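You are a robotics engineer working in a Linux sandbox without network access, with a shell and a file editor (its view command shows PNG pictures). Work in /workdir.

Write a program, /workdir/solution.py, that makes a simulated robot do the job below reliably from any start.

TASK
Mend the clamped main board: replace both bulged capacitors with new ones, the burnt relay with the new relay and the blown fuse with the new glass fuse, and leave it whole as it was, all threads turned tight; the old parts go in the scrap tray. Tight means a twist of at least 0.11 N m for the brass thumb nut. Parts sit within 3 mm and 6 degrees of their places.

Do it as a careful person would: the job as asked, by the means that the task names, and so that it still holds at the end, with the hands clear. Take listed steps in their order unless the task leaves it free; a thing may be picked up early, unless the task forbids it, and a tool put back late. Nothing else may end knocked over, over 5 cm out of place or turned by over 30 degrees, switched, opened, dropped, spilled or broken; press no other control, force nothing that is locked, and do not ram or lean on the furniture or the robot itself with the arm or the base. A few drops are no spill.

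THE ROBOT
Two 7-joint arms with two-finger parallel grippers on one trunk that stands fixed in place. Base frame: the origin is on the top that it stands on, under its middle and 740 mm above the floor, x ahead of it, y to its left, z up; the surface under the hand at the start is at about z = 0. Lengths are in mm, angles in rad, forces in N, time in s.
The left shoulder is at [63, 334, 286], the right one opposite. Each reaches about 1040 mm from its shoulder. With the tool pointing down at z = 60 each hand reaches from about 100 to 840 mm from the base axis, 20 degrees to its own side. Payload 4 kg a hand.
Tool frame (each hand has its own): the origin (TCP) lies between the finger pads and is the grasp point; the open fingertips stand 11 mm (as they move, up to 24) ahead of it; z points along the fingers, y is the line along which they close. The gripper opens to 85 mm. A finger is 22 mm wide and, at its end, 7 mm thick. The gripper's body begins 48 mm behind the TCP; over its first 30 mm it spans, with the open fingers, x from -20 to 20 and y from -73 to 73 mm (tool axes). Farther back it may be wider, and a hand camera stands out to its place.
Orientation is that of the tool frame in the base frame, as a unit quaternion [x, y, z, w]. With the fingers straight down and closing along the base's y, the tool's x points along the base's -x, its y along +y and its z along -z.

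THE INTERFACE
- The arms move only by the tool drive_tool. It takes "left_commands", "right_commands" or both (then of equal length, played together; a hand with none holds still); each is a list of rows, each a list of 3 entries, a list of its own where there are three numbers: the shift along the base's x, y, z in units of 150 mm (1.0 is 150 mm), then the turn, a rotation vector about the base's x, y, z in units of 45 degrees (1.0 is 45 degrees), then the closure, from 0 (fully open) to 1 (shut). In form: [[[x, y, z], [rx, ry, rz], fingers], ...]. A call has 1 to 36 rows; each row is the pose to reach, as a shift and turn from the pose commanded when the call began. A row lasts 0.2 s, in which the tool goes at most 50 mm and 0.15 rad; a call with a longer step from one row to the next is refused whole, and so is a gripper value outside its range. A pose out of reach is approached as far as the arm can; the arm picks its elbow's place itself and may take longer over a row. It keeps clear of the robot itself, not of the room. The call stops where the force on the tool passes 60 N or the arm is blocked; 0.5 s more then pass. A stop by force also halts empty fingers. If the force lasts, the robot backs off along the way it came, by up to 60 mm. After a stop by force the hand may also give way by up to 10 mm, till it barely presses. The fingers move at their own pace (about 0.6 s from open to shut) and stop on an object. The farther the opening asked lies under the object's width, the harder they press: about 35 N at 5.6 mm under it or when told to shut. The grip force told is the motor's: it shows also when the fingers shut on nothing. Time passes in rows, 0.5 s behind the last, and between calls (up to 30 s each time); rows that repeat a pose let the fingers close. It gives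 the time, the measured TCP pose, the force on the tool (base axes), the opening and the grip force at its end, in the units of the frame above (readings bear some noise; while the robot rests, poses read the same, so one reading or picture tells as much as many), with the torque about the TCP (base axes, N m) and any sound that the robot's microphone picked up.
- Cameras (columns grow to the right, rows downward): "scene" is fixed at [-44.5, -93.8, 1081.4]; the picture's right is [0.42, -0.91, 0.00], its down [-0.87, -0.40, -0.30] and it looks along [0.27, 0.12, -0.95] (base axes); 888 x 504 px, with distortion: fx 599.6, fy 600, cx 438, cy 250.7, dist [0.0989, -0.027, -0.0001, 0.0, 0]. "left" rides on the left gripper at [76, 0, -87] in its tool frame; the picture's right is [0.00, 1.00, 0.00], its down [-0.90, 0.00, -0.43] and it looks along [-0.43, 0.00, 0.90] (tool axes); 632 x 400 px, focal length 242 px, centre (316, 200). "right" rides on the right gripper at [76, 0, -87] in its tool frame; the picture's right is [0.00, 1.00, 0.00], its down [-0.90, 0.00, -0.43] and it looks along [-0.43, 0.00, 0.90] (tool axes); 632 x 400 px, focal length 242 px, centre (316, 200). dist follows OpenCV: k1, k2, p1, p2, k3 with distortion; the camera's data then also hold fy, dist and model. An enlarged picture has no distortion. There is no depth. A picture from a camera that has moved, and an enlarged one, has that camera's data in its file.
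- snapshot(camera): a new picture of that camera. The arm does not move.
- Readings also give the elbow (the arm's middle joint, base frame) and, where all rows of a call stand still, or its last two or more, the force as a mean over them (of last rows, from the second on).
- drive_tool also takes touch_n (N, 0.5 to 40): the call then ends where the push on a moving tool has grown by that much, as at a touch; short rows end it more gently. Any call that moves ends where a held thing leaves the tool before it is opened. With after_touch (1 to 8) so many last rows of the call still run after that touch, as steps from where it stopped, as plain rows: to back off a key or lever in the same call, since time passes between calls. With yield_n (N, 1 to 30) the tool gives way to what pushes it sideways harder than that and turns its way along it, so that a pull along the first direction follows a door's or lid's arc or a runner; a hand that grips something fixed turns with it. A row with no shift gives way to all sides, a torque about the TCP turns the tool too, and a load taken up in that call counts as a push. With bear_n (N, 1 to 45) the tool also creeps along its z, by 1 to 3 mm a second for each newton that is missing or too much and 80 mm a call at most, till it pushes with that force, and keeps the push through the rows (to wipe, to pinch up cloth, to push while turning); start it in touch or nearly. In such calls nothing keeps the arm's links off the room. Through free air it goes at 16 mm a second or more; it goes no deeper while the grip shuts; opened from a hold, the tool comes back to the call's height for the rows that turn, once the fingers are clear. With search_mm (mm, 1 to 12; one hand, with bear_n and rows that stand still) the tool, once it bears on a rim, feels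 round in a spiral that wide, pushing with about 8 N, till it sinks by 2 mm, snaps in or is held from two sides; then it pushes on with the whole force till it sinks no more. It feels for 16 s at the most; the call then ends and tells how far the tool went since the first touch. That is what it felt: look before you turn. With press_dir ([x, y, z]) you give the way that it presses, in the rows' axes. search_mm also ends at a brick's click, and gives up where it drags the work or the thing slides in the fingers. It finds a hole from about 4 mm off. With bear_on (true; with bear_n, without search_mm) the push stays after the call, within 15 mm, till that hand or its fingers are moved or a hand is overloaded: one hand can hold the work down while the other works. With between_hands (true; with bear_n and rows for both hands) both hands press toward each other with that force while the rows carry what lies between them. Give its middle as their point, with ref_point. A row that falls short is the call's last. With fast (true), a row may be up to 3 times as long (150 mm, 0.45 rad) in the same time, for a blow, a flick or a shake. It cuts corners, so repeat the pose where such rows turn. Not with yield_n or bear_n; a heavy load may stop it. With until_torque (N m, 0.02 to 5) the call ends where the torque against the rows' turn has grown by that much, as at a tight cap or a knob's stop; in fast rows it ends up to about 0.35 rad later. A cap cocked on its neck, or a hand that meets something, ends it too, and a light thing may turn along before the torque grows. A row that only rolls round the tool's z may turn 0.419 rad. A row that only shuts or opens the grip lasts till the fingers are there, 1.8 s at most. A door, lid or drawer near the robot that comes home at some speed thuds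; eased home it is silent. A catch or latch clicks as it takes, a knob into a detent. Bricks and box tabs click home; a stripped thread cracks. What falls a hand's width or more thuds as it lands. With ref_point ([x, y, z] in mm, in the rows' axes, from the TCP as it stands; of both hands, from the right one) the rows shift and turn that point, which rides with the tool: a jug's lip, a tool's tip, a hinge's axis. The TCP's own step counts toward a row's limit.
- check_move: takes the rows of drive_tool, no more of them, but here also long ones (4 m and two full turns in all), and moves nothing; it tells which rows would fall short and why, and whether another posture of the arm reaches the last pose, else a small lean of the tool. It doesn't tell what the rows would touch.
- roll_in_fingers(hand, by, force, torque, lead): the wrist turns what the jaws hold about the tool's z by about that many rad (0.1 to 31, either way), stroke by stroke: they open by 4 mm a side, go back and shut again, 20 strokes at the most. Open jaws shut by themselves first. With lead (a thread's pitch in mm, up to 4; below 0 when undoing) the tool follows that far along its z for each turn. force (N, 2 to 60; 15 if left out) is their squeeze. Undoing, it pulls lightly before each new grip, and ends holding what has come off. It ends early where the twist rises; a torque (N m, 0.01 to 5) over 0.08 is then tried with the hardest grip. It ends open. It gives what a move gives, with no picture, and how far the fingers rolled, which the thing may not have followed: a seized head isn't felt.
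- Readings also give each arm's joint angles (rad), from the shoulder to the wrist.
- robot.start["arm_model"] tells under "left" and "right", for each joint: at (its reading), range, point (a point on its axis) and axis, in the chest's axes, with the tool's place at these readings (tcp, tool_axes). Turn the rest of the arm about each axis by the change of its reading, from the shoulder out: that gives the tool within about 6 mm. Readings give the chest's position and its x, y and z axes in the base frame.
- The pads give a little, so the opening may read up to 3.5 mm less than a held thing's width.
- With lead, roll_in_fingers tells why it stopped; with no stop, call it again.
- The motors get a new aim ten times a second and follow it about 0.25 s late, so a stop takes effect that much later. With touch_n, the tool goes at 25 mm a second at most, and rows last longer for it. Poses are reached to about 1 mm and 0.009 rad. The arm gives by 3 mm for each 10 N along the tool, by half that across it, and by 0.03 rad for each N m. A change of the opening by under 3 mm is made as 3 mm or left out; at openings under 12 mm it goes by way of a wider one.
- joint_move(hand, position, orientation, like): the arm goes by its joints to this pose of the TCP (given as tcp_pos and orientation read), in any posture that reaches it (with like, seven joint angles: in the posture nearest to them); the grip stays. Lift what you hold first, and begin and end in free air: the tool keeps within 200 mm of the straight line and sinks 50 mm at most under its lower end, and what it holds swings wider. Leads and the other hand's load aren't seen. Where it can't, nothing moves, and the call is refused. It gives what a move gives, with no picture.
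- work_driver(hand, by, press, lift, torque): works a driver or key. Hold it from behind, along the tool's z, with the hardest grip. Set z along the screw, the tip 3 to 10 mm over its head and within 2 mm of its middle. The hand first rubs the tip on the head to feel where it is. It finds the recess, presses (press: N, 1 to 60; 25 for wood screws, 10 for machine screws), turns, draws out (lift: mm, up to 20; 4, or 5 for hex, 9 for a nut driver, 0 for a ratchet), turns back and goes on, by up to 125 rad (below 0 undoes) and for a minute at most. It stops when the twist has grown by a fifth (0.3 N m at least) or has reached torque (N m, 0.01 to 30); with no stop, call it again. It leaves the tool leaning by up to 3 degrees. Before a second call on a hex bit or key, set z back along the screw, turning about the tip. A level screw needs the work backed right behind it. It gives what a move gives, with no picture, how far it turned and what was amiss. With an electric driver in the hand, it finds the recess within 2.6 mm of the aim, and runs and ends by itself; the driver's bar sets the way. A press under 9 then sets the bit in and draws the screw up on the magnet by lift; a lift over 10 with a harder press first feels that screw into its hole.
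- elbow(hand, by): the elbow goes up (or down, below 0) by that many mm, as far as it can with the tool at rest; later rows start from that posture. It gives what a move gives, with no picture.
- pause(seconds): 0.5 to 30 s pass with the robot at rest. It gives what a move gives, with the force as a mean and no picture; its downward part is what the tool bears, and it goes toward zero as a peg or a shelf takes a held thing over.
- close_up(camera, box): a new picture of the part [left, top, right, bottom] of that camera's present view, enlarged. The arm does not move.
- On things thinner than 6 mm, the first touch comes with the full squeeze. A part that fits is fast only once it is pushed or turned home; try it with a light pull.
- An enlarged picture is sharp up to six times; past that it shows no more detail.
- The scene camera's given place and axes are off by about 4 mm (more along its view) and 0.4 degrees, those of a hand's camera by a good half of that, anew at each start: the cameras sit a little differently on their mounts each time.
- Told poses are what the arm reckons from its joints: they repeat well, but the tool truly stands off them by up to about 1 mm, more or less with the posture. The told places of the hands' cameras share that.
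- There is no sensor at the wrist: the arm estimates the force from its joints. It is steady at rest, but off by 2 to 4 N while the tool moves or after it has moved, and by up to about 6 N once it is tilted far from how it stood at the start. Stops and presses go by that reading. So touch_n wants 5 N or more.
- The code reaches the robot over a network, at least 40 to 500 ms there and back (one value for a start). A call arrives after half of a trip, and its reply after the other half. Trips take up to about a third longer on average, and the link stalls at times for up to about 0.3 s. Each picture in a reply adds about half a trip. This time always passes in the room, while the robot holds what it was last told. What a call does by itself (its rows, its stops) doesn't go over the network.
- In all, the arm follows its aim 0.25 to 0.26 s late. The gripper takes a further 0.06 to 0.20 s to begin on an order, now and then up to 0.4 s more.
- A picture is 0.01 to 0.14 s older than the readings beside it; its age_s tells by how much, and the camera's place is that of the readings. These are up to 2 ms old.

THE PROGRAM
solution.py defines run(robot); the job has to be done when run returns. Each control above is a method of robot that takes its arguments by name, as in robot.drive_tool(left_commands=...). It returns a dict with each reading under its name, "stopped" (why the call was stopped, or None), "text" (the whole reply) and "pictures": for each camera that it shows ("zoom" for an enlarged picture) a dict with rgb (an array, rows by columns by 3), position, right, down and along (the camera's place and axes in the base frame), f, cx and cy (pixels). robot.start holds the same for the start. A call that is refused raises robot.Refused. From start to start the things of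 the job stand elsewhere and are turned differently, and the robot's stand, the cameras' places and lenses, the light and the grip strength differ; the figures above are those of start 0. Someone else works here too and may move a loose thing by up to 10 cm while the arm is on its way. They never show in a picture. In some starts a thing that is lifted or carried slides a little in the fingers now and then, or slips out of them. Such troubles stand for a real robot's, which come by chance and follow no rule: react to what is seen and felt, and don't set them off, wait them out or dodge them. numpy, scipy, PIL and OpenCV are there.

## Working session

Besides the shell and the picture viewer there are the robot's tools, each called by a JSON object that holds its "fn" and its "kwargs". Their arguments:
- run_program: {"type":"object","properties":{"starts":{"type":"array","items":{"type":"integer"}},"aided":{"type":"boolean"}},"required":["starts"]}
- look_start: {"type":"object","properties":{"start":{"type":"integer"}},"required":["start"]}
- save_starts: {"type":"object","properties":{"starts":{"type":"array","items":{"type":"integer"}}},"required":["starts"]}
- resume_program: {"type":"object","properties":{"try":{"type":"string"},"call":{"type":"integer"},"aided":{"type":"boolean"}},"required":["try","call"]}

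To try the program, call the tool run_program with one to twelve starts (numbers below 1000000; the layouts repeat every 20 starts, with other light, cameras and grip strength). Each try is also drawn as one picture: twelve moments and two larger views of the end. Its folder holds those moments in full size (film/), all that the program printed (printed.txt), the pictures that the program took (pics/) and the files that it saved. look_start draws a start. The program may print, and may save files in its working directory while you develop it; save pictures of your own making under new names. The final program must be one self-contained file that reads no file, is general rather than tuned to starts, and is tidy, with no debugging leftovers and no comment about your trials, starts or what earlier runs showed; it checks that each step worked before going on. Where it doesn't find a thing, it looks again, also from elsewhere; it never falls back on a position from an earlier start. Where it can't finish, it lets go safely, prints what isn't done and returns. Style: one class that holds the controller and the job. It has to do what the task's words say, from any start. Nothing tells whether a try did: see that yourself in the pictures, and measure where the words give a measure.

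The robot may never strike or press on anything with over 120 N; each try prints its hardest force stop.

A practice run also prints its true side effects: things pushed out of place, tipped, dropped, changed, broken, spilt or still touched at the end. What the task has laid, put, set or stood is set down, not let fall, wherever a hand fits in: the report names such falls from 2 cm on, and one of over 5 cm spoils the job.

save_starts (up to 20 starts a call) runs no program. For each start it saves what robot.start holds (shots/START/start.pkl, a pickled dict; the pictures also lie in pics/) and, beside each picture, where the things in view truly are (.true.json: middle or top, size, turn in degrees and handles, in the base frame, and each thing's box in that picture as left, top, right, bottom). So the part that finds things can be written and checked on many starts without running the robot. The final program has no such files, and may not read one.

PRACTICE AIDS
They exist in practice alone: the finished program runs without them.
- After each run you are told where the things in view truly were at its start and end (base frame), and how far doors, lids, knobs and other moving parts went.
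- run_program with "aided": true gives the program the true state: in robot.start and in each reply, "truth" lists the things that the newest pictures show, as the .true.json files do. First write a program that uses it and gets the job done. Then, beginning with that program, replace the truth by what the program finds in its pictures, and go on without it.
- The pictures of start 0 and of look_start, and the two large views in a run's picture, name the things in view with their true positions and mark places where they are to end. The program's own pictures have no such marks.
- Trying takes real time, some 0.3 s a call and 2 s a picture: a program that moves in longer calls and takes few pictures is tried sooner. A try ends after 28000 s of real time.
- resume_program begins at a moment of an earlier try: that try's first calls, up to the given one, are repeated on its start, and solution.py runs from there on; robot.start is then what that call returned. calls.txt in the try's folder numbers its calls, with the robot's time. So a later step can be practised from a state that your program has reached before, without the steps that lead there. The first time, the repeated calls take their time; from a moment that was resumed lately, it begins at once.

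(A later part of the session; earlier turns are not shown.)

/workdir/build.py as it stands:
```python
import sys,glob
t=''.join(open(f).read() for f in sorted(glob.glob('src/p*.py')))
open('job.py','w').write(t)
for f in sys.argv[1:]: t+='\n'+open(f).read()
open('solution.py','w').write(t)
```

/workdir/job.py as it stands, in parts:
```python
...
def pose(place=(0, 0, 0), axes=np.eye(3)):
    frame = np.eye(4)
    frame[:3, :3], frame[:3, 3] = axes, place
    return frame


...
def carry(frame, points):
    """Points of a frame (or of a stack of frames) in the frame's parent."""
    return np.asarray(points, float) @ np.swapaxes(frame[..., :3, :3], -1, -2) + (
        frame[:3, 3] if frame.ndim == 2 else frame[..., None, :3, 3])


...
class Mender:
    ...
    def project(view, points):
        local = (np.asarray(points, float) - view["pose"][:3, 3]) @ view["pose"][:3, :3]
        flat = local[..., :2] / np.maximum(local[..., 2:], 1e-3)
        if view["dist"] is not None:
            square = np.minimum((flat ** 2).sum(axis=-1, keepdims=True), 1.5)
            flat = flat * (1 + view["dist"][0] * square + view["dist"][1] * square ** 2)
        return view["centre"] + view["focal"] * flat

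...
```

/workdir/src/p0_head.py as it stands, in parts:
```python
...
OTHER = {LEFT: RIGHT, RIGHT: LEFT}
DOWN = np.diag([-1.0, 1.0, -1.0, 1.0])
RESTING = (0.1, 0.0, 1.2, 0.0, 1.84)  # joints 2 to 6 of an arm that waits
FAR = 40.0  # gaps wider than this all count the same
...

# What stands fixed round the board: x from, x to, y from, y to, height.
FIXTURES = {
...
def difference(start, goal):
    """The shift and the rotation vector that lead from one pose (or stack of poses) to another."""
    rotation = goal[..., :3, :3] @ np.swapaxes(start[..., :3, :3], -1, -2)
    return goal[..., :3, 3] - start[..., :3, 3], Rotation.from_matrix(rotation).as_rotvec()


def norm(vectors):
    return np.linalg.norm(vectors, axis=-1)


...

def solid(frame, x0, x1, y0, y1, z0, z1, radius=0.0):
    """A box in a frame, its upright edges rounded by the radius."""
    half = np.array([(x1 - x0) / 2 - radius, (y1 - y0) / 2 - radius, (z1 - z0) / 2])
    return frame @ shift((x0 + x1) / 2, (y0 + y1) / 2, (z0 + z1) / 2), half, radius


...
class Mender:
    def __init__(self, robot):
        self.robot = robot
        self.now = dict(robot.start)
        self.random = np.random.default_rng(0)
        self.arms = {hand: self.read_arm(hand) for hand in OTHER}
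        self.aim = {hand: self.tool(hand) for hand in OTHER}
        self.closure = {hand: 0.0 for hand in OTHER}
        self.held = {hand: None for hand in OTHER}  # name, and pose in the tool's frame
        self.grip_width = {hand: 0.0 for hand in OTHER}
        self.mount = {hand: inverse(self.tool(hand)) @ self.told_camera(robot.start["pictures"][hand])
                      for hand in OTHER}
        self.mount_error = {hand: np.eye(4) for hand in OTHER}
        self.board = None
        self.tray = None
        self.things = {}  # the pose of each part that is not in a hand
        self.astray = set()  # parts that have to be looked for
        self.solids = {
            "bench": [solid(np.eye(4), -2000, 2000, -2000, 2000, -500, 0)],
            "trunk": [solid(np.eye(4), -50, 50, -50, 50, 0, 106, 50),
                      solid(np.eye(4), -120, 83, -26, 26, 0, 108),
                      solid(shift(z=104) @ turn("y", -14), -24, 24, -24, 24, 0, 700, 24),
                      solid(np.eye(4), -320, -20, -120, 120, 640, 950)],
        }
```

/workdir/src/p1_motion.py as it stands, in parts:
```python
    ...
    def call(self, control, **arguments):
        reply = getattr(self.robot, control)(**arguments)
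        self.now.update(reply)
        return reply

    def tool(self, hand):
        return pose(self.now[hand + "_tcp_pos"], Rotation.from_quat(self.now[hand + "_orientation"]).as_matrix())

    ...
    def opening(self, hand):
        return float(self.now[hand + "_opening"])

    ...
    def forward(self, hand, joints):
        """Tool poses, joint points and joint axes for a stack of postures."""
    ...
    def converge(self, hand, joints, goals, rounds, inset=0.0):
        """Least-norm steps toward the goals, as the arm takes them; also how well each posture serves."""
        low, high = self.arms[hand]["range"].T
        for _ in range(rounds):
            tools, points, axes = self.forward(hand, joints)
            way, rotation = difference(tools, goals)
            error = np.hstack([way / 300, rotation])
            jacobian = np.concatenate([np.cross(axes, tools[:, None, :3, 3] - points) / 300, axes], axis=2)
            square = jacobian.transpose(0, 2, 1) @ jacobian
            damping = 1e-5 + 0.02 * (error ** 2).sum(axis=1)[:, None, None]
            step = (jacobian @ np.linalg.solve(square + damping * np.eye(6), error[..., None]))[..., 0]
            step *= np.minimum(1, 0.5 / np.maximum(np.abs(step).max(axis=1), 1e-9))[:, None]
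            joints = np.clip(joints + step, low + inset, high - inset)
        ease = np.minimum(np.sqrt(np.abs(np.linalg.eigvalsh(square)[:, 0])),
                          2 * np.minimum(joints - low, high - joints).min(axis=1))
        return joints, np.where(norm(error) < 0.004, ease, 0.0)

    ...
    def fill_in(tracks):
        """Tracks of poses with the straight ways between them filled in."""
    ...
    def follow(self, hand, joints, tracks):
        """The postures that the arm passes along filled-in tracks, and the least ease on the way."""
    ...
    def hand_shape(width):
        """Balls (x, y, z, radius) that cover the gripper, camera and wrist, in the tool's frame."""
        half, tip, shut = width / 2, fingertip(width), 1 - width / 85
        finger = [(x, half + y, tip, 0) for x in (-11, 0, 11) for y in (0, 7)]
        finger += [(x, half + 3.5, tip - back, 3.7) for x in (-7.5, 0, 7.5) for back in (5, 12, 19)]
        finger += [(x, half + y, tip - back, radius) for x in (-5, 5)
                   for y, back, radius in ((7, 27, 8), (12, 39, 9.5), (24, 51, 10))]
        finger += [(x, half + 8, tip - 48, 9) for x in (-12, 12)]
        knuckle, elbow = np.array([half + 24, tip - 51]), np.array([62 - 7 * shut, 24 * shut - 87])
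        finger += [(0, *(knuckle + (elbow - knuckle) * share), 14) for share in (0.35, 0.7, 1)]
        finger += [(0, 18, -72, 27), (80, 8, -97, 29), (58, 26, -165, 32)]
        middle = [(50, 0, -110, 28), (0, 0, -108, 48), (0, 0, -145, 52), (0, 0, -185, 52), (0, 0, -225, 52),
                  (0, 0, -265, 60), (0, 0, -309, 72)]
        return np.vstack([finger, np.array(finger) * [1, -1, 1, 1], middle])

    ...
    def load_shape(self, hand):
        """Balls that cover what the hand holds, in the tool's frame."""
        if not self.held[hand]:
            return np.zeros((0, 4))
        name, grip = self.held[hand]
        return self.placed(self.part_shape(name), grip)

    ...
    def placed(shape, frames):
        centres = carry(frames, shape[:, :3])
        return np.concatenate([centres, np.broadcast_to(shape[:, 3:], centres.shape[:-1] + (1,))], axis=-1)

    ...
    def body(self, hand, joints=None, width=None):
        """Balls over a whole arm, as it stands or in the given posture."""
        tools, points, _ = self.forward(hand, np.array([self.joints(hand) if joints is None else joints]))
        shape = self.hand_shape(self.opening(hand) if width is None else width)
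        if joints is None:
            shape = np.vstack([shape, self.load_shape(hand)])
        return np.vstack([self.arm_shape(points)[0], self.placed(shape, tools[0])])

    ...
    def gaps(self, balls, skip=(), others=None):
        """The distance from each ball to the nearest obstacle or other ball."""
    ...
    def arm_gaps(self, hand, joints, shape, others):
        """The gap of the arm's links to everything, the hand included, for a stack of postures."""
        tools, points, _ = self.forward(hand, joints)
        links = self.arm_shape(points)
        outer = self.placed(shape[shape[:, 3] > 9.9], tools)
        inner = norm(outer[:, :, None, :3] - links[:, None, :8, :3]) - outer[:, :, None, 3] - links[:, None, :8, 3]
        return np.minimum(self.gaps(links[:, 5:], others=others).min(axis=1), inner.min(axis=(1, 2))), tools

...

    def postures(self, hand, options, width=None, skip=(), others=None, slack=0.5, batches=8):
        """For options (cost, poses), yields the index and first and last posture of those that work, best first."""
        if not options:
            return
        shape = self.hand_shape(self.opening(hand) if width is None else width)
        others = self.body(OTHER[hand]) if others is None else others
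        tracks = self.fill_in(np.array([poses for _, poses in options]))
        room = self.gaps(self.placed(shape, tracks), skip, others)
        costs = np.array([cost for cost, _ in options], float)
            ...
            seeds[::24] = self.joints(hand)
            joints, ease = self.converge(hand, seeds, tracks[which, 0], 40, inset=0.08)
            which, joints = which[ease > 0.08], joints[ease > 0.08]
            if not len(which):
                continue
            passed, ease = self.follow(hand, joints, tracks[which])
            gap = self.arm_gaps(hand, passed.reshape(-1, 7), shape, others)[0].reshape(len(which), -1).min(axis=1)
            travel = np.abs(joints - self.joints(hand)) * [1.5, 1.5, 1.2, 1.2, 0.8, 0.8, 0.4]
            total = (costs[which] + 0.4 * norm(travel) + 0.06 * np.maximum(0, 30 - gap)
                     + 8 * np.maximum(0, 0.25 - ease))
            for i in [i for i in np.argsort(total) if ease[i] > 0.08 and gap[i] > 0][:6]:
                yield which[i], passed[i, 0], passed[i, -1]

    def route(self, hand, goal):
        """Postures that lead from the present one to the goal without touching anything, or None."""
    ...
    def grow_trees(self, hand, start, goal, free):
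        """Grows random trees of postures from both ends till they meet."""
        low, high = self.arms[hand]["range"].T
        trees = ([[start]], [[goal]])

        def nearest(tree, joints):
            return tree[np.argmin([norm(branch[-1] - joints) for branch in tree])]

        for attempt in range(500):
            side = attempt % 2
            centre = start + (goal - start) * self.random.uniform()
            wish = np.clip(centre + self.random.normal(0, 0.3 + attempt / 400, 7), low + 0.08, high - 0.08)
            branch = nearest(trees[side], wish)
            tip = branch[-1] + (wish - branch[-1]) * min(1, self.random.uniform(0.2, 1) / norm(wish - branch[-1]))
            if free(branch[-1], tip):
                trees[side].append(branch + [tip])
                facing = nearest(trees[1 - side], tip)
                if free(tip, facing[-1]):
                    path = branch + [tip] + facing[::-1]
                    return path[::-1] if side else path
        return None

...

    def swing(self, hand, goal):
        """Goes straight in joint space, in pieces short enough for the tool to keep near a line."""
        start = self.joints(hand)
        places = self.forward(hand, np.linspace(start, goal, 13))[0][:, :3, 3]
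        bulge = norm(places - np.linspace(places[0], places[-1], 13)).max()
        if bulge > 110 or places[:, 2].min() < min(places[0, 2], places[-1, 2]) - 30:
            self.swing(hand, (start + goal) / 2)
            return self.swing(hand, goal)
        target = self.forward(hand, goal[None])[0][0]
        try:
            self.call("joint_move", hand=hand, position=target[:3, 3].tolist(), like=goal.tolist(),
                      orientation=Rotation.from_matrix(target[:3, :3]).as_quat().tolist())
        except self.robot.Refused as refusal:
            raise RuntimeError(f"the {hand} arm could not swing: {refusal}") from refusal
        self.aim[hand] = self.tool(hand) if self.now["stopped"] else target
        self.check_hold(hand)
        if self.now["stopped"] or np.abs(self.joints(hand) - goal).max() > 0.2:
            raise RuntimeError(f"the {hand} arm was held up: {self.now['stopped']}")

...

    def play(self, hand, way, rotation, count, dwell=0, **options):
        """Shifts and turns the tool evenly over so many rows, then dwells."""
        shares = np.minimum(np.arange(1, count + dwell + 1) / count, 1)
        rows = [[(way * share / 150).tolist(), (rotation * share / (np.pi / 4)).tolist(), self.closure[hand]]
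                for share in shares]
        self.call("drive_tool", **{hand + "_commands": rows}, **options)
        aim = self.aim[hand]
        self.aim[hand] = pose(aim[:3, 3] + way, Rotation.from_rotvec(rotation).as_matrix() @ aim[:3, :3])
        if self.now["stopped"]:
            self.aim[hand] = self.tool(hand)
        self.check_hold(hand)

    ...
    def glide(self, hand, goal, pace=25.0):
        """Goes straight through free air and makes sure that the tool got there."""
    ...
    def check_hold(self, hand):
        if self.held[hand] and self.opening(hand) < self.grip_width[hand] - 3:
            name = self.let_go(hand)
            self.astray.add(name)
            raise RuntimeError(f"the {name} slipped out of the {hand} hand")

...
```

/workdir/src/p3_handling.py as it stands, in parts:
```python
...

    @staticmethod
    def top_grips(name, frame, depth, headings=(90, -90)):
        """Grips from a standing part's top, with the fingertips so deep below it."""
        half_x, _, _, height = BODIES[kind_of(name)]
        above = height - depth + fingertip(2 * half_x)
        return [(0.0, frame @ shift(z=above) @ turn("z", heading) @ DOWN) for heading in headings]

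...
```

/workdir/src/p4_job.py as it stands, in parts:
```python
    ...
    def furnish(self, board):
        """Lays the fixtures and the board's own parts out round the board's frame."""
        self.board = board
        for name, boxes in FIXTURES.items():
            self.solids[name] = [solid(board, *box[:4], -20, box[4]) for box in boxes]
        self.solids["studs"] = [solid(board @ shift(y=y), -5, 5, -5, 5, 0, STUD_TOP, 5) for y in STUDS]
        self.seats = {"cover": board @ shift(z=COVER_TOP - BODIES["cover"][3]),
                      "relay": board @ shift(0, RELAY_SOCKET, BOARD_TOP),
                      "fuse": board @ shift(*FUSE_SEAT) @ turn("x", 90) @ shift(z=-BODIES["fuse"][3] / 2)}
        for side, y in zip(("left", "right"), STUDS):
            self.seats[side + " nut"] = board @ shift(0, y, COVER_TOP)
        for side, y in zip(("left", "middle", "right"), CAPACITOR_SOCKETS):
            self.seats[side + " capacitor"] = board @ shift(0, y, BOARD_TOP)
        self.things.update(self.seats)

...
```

View /workdir/v/a.png

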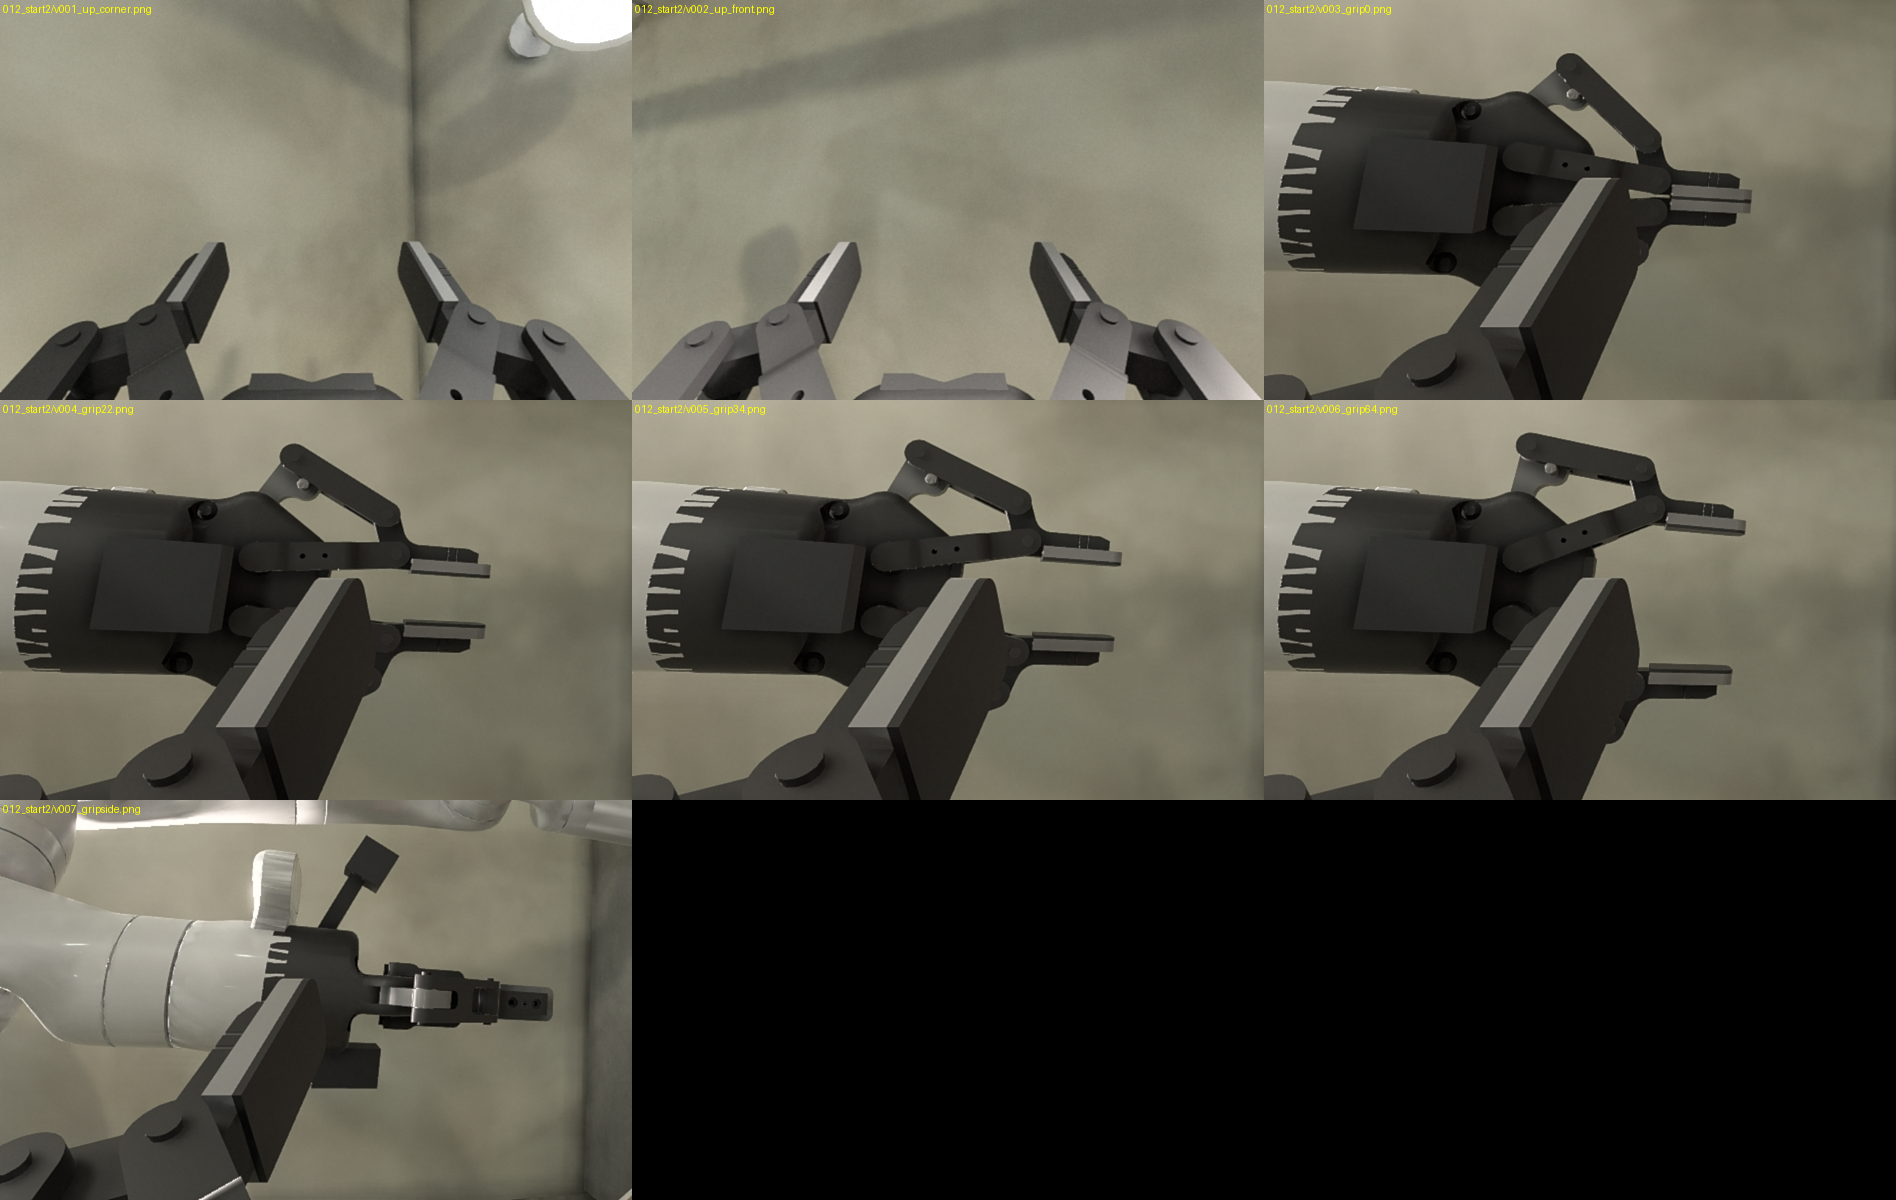

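```bash
cd /workdir
cat > vw.py <<'E'
import pickle,cv2,numpy as np,glob
from job import *
def load(n):
    n=n[:-4] if n.endswith(('.png','.pkl')) else n
    d=pickle.load(open(n+'.pkl','rb')); d['rgb']=cv2.imread(n+'.png')[...,::-1].copy(); d['name']=n; return d
def plane(v,F,u0,u1,w0,w1,res,step=10,gain=1):
    U,W=np.meshgrid(np.arange(u0,u1,res),np.arange(w0,w1,res)); uv=Mender.project(v,carry(F,np.stack([U,W,0*U],-1))).astype(np.float32)
    im=cv2.remap(v['rgb'],uv[...,0],uv[...,1],1); im=np.clip(im.astype(float)*gain,0,255).astype(np.uint8); o=im.copy()
    for k in range(-(-u0//step)*step,u1,step): c=int((k-u0)/res); cv2.line(o,(c,0),(c,9999),(0,255,255),1); cv2.putText(im,str(k),(c,10),0,.33,(255,255,0))
    for k in range(-(-w0//step)*step,w1,step): c=int((k-w0)/res); cv2.line(o,(0,c),(9999,c),(0,255,255),1); cv2.putText(im,str(k),(0,c),0,.33,(255,255,0))
    return cv2.addWeighted(im,.8,o,.2,0)
def grid(ims,cols,out='v/a.png'):
    h=max(i.shape[0] for i in ims); w=max(i.shape[1] for i in ims); o=np.zeros((-(-len(ims)//cols)*h,cols*w,3),np.uint8)
    for k,i in enumerate(ims): o[k//cols*h:k//cols*h+i.shape[0],k%cols*w:k%cols*w+i.shape[1]]=i
    cv2.imwrite(out,o[...,::-1])
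E
cat > t1.py <<'E'
from vw import *
R='runs/012_start2/'
ims=[]
for n in ('v004_grip22','v006_grip64'):
    v=load(R+n); T=v['tool']['right']; ims.append(plane(v,T@pose((-8,0,0),np.array([[0,0,1],[0,1,0],[-1,0,0]]).T@np.diag([1,1,1])),-150,40,-85,85,.3,gain=1.6))
v=load(R+'v007_gripside'); T=v['tool']['right']; ims.append(plane(v,T@pose((0,0,0),np.array([[0,0,1],[1,0,0],[0,1,0]]).T),-260,40,-80,120,.42,20,gain=1.6))
grid(ims,3)
v=load(R+'v001_up_corner')
for uv in [(528,38),(585,10),(550,25),(632,35),(590,52)]:
    d=v['pose'][:3,:3]@np.r_[(np.array(uv)-v['centre'])/v['focal'],1]; p=v['pose'][:3,3]
    print(uv,[np.round(p+d*(y+80-p[1])/d[1]-[190,80,0]) for y in (-610,-520,-450)])
E
python3 t1.py
```

```text
(528, 38) [array([ 252., -610.,  907.]), array([ 237., -520.,  856.]), array([ 226., -450.,  817.])]
(585, 10) [array([ 190., -610.,  912.]), array([ 187., -520.,  860.]), array([ 184., -450.,  820.])]
(550, 25) [array([ 226., -610.,  913.]), array([ 216., -520.,  861.]), array([ 209., -450.,  821.])]
(632, 35) [array([ 152., -610.,  853.]), array([ 156., -520.,  812.]), array([ 158., -450.,  780.])]
(590, 52) [array([ 188., -610.,  849.]), array([ 185., -520.,  809.]), array([ 183., -450.,  778.])]
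```

View /workdir/v/a.png

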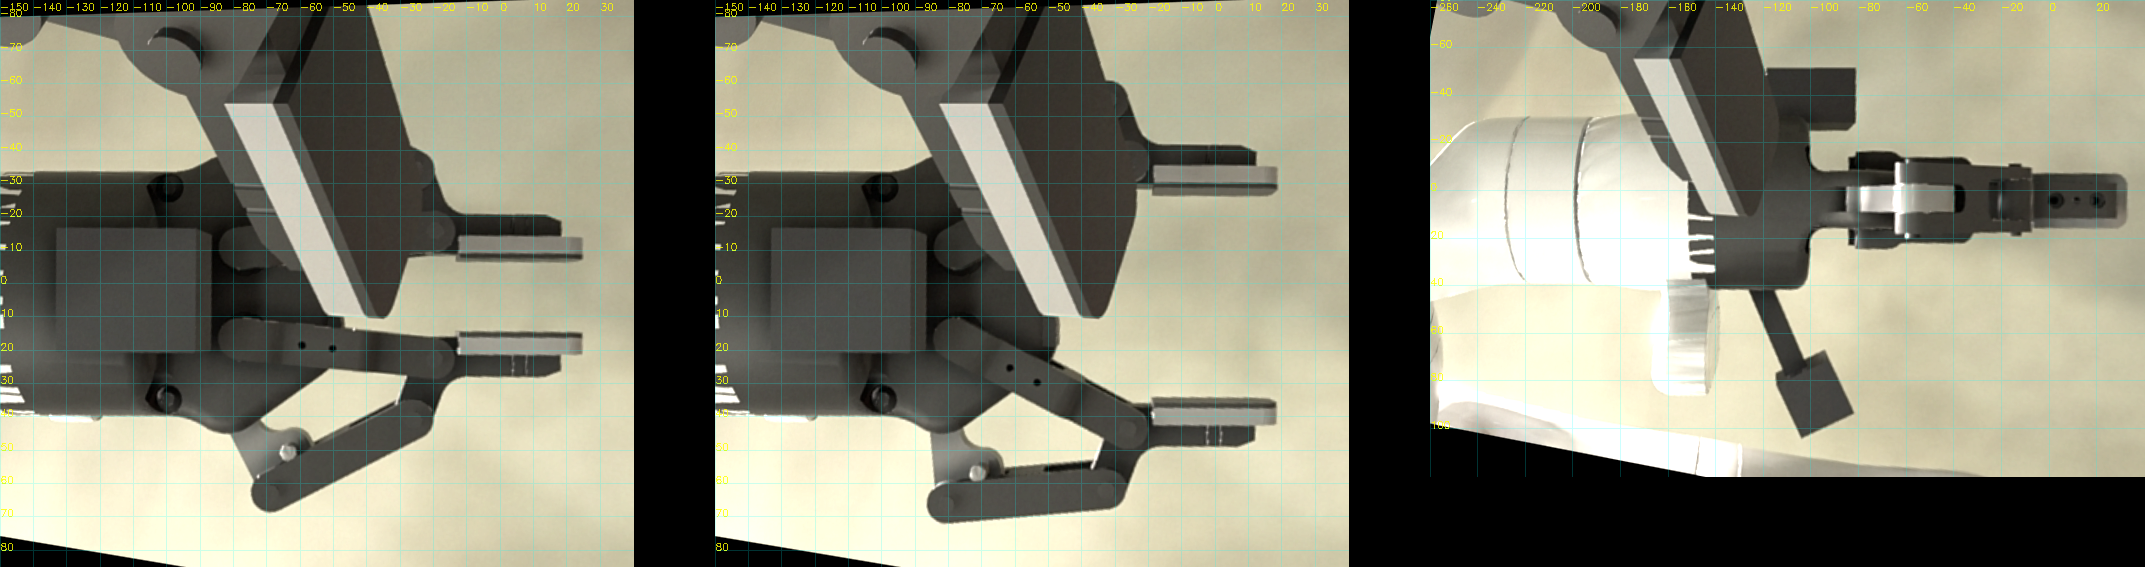

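```bash
cd /workdir && python3 - <<'E'
t=open('src/p1_motion.py').read()
a=t.index("        finger = [(x, half + y, tip, 0)"); b=t.index("        return np.vstack([finger,")
t=t[:a]+'''        finger = [(x, half + y, tip, 0) for x in (-11, 0, 11) for y in (0, 6.6)]
        finger += [(x, half + 3.3, tip - back, 3.4) for x in (-8, 8) for back in (4, 12, 21, 30)]
        finger += [(x, half + 10, tip - back, 3.7) for x in (-4, 4) for back in (10, 17, 24, 31)]
        finger += [(x, half + y, tip - back, 6.5) for x in (-8, 8) for y, back in ((9, 41), (17, 46), (25.5, 50))]
        finger += [(x, half + 7, tip - 58, 8) for x in (-13, 13)]
        knuckle, elbow = np.array([half + 25.5, tip - 50]), np.array([65 - 8 * shut, 22 * shut - 86])
        finger += [(x, *(knuckle + (elbow - knuckle) * share), 9) for x in (-7, 7) for share in (0.33, 0.67, 1)]
        finger += [(0, 21, -75, 26), (62, 24, -153, 31)]
        middle = [(83, 0, -98, 26), (55, 0, -115, 15), (-42, 0, -104, 31), (0, 0, -112, 44), (0, 0, -150, 47),
                  (0, 0, -190, 47), (0, 0, -230, 47), (0, 0, -270, 56), (0, 0, -309, 68)]
'''+t[b:]
a=t.index("    def swing(self"); b=t.index("    def play(self")
t=t[:a]+'''    def swing(self, hand, goal, splits=2):
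        """Goes straight in joint space, in pieces short enough for the tool to keep near a line."""
        start = self.joints(hand)
        tools = self.forward(hand, np.linspace(start, goal, 13))[0]
        places = tools[:, :3, 3]
        bulge = norm(places - np.linspace(places[0], places[-1], 13)).max()
        if bulge > 110 or places[:, 2].min() < min(places[0, 2], places[-1, 2]) - 30:
            return self.swing(hand, (start + goal) / 2, splits) and self.swing(hand, goal, splits)
        try:
            self.call("joint_move", hand=hand, position=places[-1].tolist(), like=goal.tolist(),
                      orientation=Rotation.from_matrix(tools[-1, :3, :3]).as_quat().tolist())
        except self.robot.Refused:
            if np.abs(goal - start).max() < 0.3:
                self.glide(hand, tools[-1])
                return True
            return splits > 0 and self.swing(hand, (start + goal) / 2, splits - 1) and self.swing(hand, goal, splits - 1)
        self.aim[hand] = self.tool(hand) if self.now["stopped"] else tools[-1]
        self.check_hold(hand)
        if self.now["stopped"]:
            raise RuntimeError(f"the {hand} arm was held up: {self.now['stopped']}")
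        return np.abs(self.joints(hand) - goal).max() < 0.25

    def travel(self, hand, goal):
        """Takes the arm to a posture along a free route; tells whether it got there."""
        for _ in range(2):
            if np.abs(goal - self.joints(hand)).max() < 0.004:
                return True
            path = self.route(hand, goal)
            if not path:
                break
            if all(self.swing(hand, joints) for joints in path):
                return True
        return False

    def convey(self, hand, options, width, skip, slack):
        """Carries a part to one of the options along straight lines, as low as is clear; returns its poses or None."""
        others, here = self.body(OTHER[hand]), self.aim[hand]
        shape = np.vstack([self.hand_shape(self.opening(hand)), self.load_shape(hand)])
        ranked = self.rank(hand, options, width, skip, others, slack)[0][:40]
        spare = self.gaps(self.placed(shape, here), others=others).min() - 1
        found = []
        for rise in (0, 15, 35, 60, 100, 150):
            if not len(ranked) or len(found) > 3:
                break
            firsts = np.array([options[index][1][0] for index in ranked])
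            ways = np.stack([np.broadcast_to(here, firsts.shape)] * 2 + [firsts] * 2, axis=1)
            ways[:, 1:3, 2, 3] += rise
            ways[:, 1, 2, 3] = np.maximum(ways[:, 1, 2, 3], ways[:, 2, 2, 3])
            if rise > 15:
                ways[:, 2, 2, 3] = np.maximum(ways[:, 2, 2, 3], ways[:, 1, 2, 3] - rise)
            tracks = self.fill_in(ways)
            room = self.gaps(self.placed(shape, tracks), others=others).min(axis=2)
            places = tracks[:, :, :3, 3]
            wanted = np.minimum(spare + 0.1 * norm(places - places[:, :1]),
                                room[:, -1:] - 1 + 0.1 * norm(places - places[:, -1:]))
            clear = np.flatnonzero((room >= np.minimum(wanted, 9)).all(axis=1))
            if not len(clear):
                continue
            ends = self.fill_in(np.array([options[index][1] for index in ranked[clear]]))
            passed, ease = self.follow(hand, np.tile(self.joints(hand), (len(clear), 1)),
                                       np.concatenate([tracks[clear], ends], axis=1))
            gap = self.arm_gaps(hand, passed.reshape(-1, 7), shape, others)[0].reshape(len(clear), -1).min(axis=1)
            found += [(options[ranked[i]][0] + rise / 40 + self.strain(ease[k], gap[k]), ranked[i], ways[i])
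                      for k, i in enumerate(clear) if ease[k] > 0.12 and gap[k] > 0]
        if not found:
            return None
        _, index, way = min(found, key=lambda each: each[0])
        for step in way[1:]:
            if self.apart(self.aim[hand], step) > 0.5:
                self.glide(hand, step)
        return options[index][1]

    def approach(self, hand, options, width=None, skip=(), slack=0.5):
        """Goes to the first pose of the best option whose poses can all be driven; returns that option's poses."""
        poses = self.convey(hand, options, width, skip, slack) if self.held[hand] else None
        if poses:
            return poses
        for tried, (index, joints, _) in enumerate(self.postures(hand, options, width, skip, slack=slack)):
            if self.travel(hand, joints):
                return options[index][1]
            if tried >= 5:
                break
        raise RuntimeError(f"the {hand} hand has no free way")

'''+t[b:]
a=t.index("    def postures("); b=t.index("        low, high = self.arms[hand][\"range\"].T\n        for first")
t=t[:a]+'''    def rank(self, hand, options, width, skip, others, slack):
        """Of options (cost, poses): those in reach that leave the hand room, best first; all costs; all tracks."""
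        if not options:
            return np.zeros(0, int), None, None
        shape = self.hand_shape(self.opening(hand) if width is None else width)
        tracks = self.fill_in(np.array([poses for _, poses in options]))
        room = self.gaps(self.placed(shape, tracks), skip, others)
        costs = np.array([cost for cost, _ in options], float)
        costs += 0.15 * np.maximum(0, 10 - room[:, :, shape[:, 3] > 6].min(axis=(1, 2)))
        room = room.min(axis=(1, 2))
        if self.held[hand]:
            load = self.placed(self.load_shape(hand), tracks[:, 0])
            room = np.minimum(room, self.gaps(load, skip, others).min(axis=1))
        spans = norm(carry(tracks, [(0, 0, -309)])[:, :, 0] - self.arms[hand]["points"][1])
        usable = np.flatnonzero((room >= slack) & (spans.max(axis=1) < 730) & (spans.min(axis=1) > 250))
        return usable[np.argsort(costs[usable], kind="stable")], costs, tracks

    @staticmethod
    def strain(ease, gap):
        return 0.06 * np.maximum(0, 30 - gap) + 8 * np.maximum(0, 0.3 - ease)

    def postures(self, hand, options, width=None, skip=(), others=None, slack=0.5, batches=8):
        """For options (cost, poses), yields the index and first and last posture of those that work, best first."""
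        shape = self.hand_shape(self.opening(hand) if width is None else width)
        others = self.body(OTHER[hand]) if others is None else others
        usable, costs, tracks = self.rank(hand, options, width, skip, others, slack)
'''+t[b:]
t=t.replace('''            total = (costs[which] + 0.4 * norm(travel) + 0.06 * np.maximum(0, 30 - gap)
                     + 8 * np.maximum(0, 0.25 - ease))
''','''            wound = (passed[:, [0, -1]] ** 2 @ [0.05, 0.1, 0.15, 0, 0.15, 0, 0.12]).mean(axis=1)
            total = costs[which] + 0.3 * norm(travel) + wound + self.strain(ease, gap)
''')
t=t.replace("low + 0.08, high - 0.08)","low + 0.2, high - 0.2)")
t=t.replace("outer = self.placed(shape[shape[:, 3] > 9.9], tools)","outer = self.placed(shape[shape[:, 3] > 8.5], tools)")
t+='''
    @staticmethod
    def apart(first, second):
        way, rotation = difference(first, second)
        return norm(way) + 30 * norm(rotation)
'''
open('src/p1_motion.py','w').write(t)
t=open('src/p3_handling.py').read()
t=t.replace('''    @staticmethod
    def apart(first, second):
        way, rotation = difference(first, second)
        return norm(way) + 30 * norm(rotation)

''','')
open('src/p3_handling.py','w').write(t)
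t=open('src/p0_head.py').read()
t=t.replace("RESTING = (0.1, 0.0, 1.2, 0.0, 1.84)","RESTING = (0.1, 0.0, 1.55, 0.0, 1.49)")
t=t.replace('''def solid(''','''def solid(''').replace('''        self.board = None
''','''        self.board = None
        self.seats = {}  # where each of the board's parts belongs
''')
t=t.replace('''# What stands fixed round the board''','''LAMP = (90, 310, -610, -490, 765, 1200)

# What stands fixed round the board''')
open('src/p0_head.py','w').write(t)
t=open('src/p4_job.py').read()
t=t.replace('''        self.solids["studs"]''','''        self.solids["lamp"] = [solid(board, *LAMP)]
        self.solids["studs"]''')
open('src/p4_job.py','w').write(t)
E
python3 build.py; python3 fake.py 10; rm -f v/a.png; python3 mont.py v/a.png 4 470 runs/011_start1{06,13,16}/v*survey*.png runs/011_start109/v*open.png runs/011_start1{07,13}/v*cal_right.png runs/011_start113/v01[3467]*.png
```

```text
10 T=473 calls=228 n1:86/4 n2:93/7 cv:28/3 out:24/1 in:62/4 out:29/1 in:62/4 out:22/1 in:FAIL(no hand can get at the new relay) l fo:31/1 l fi:35/1
```

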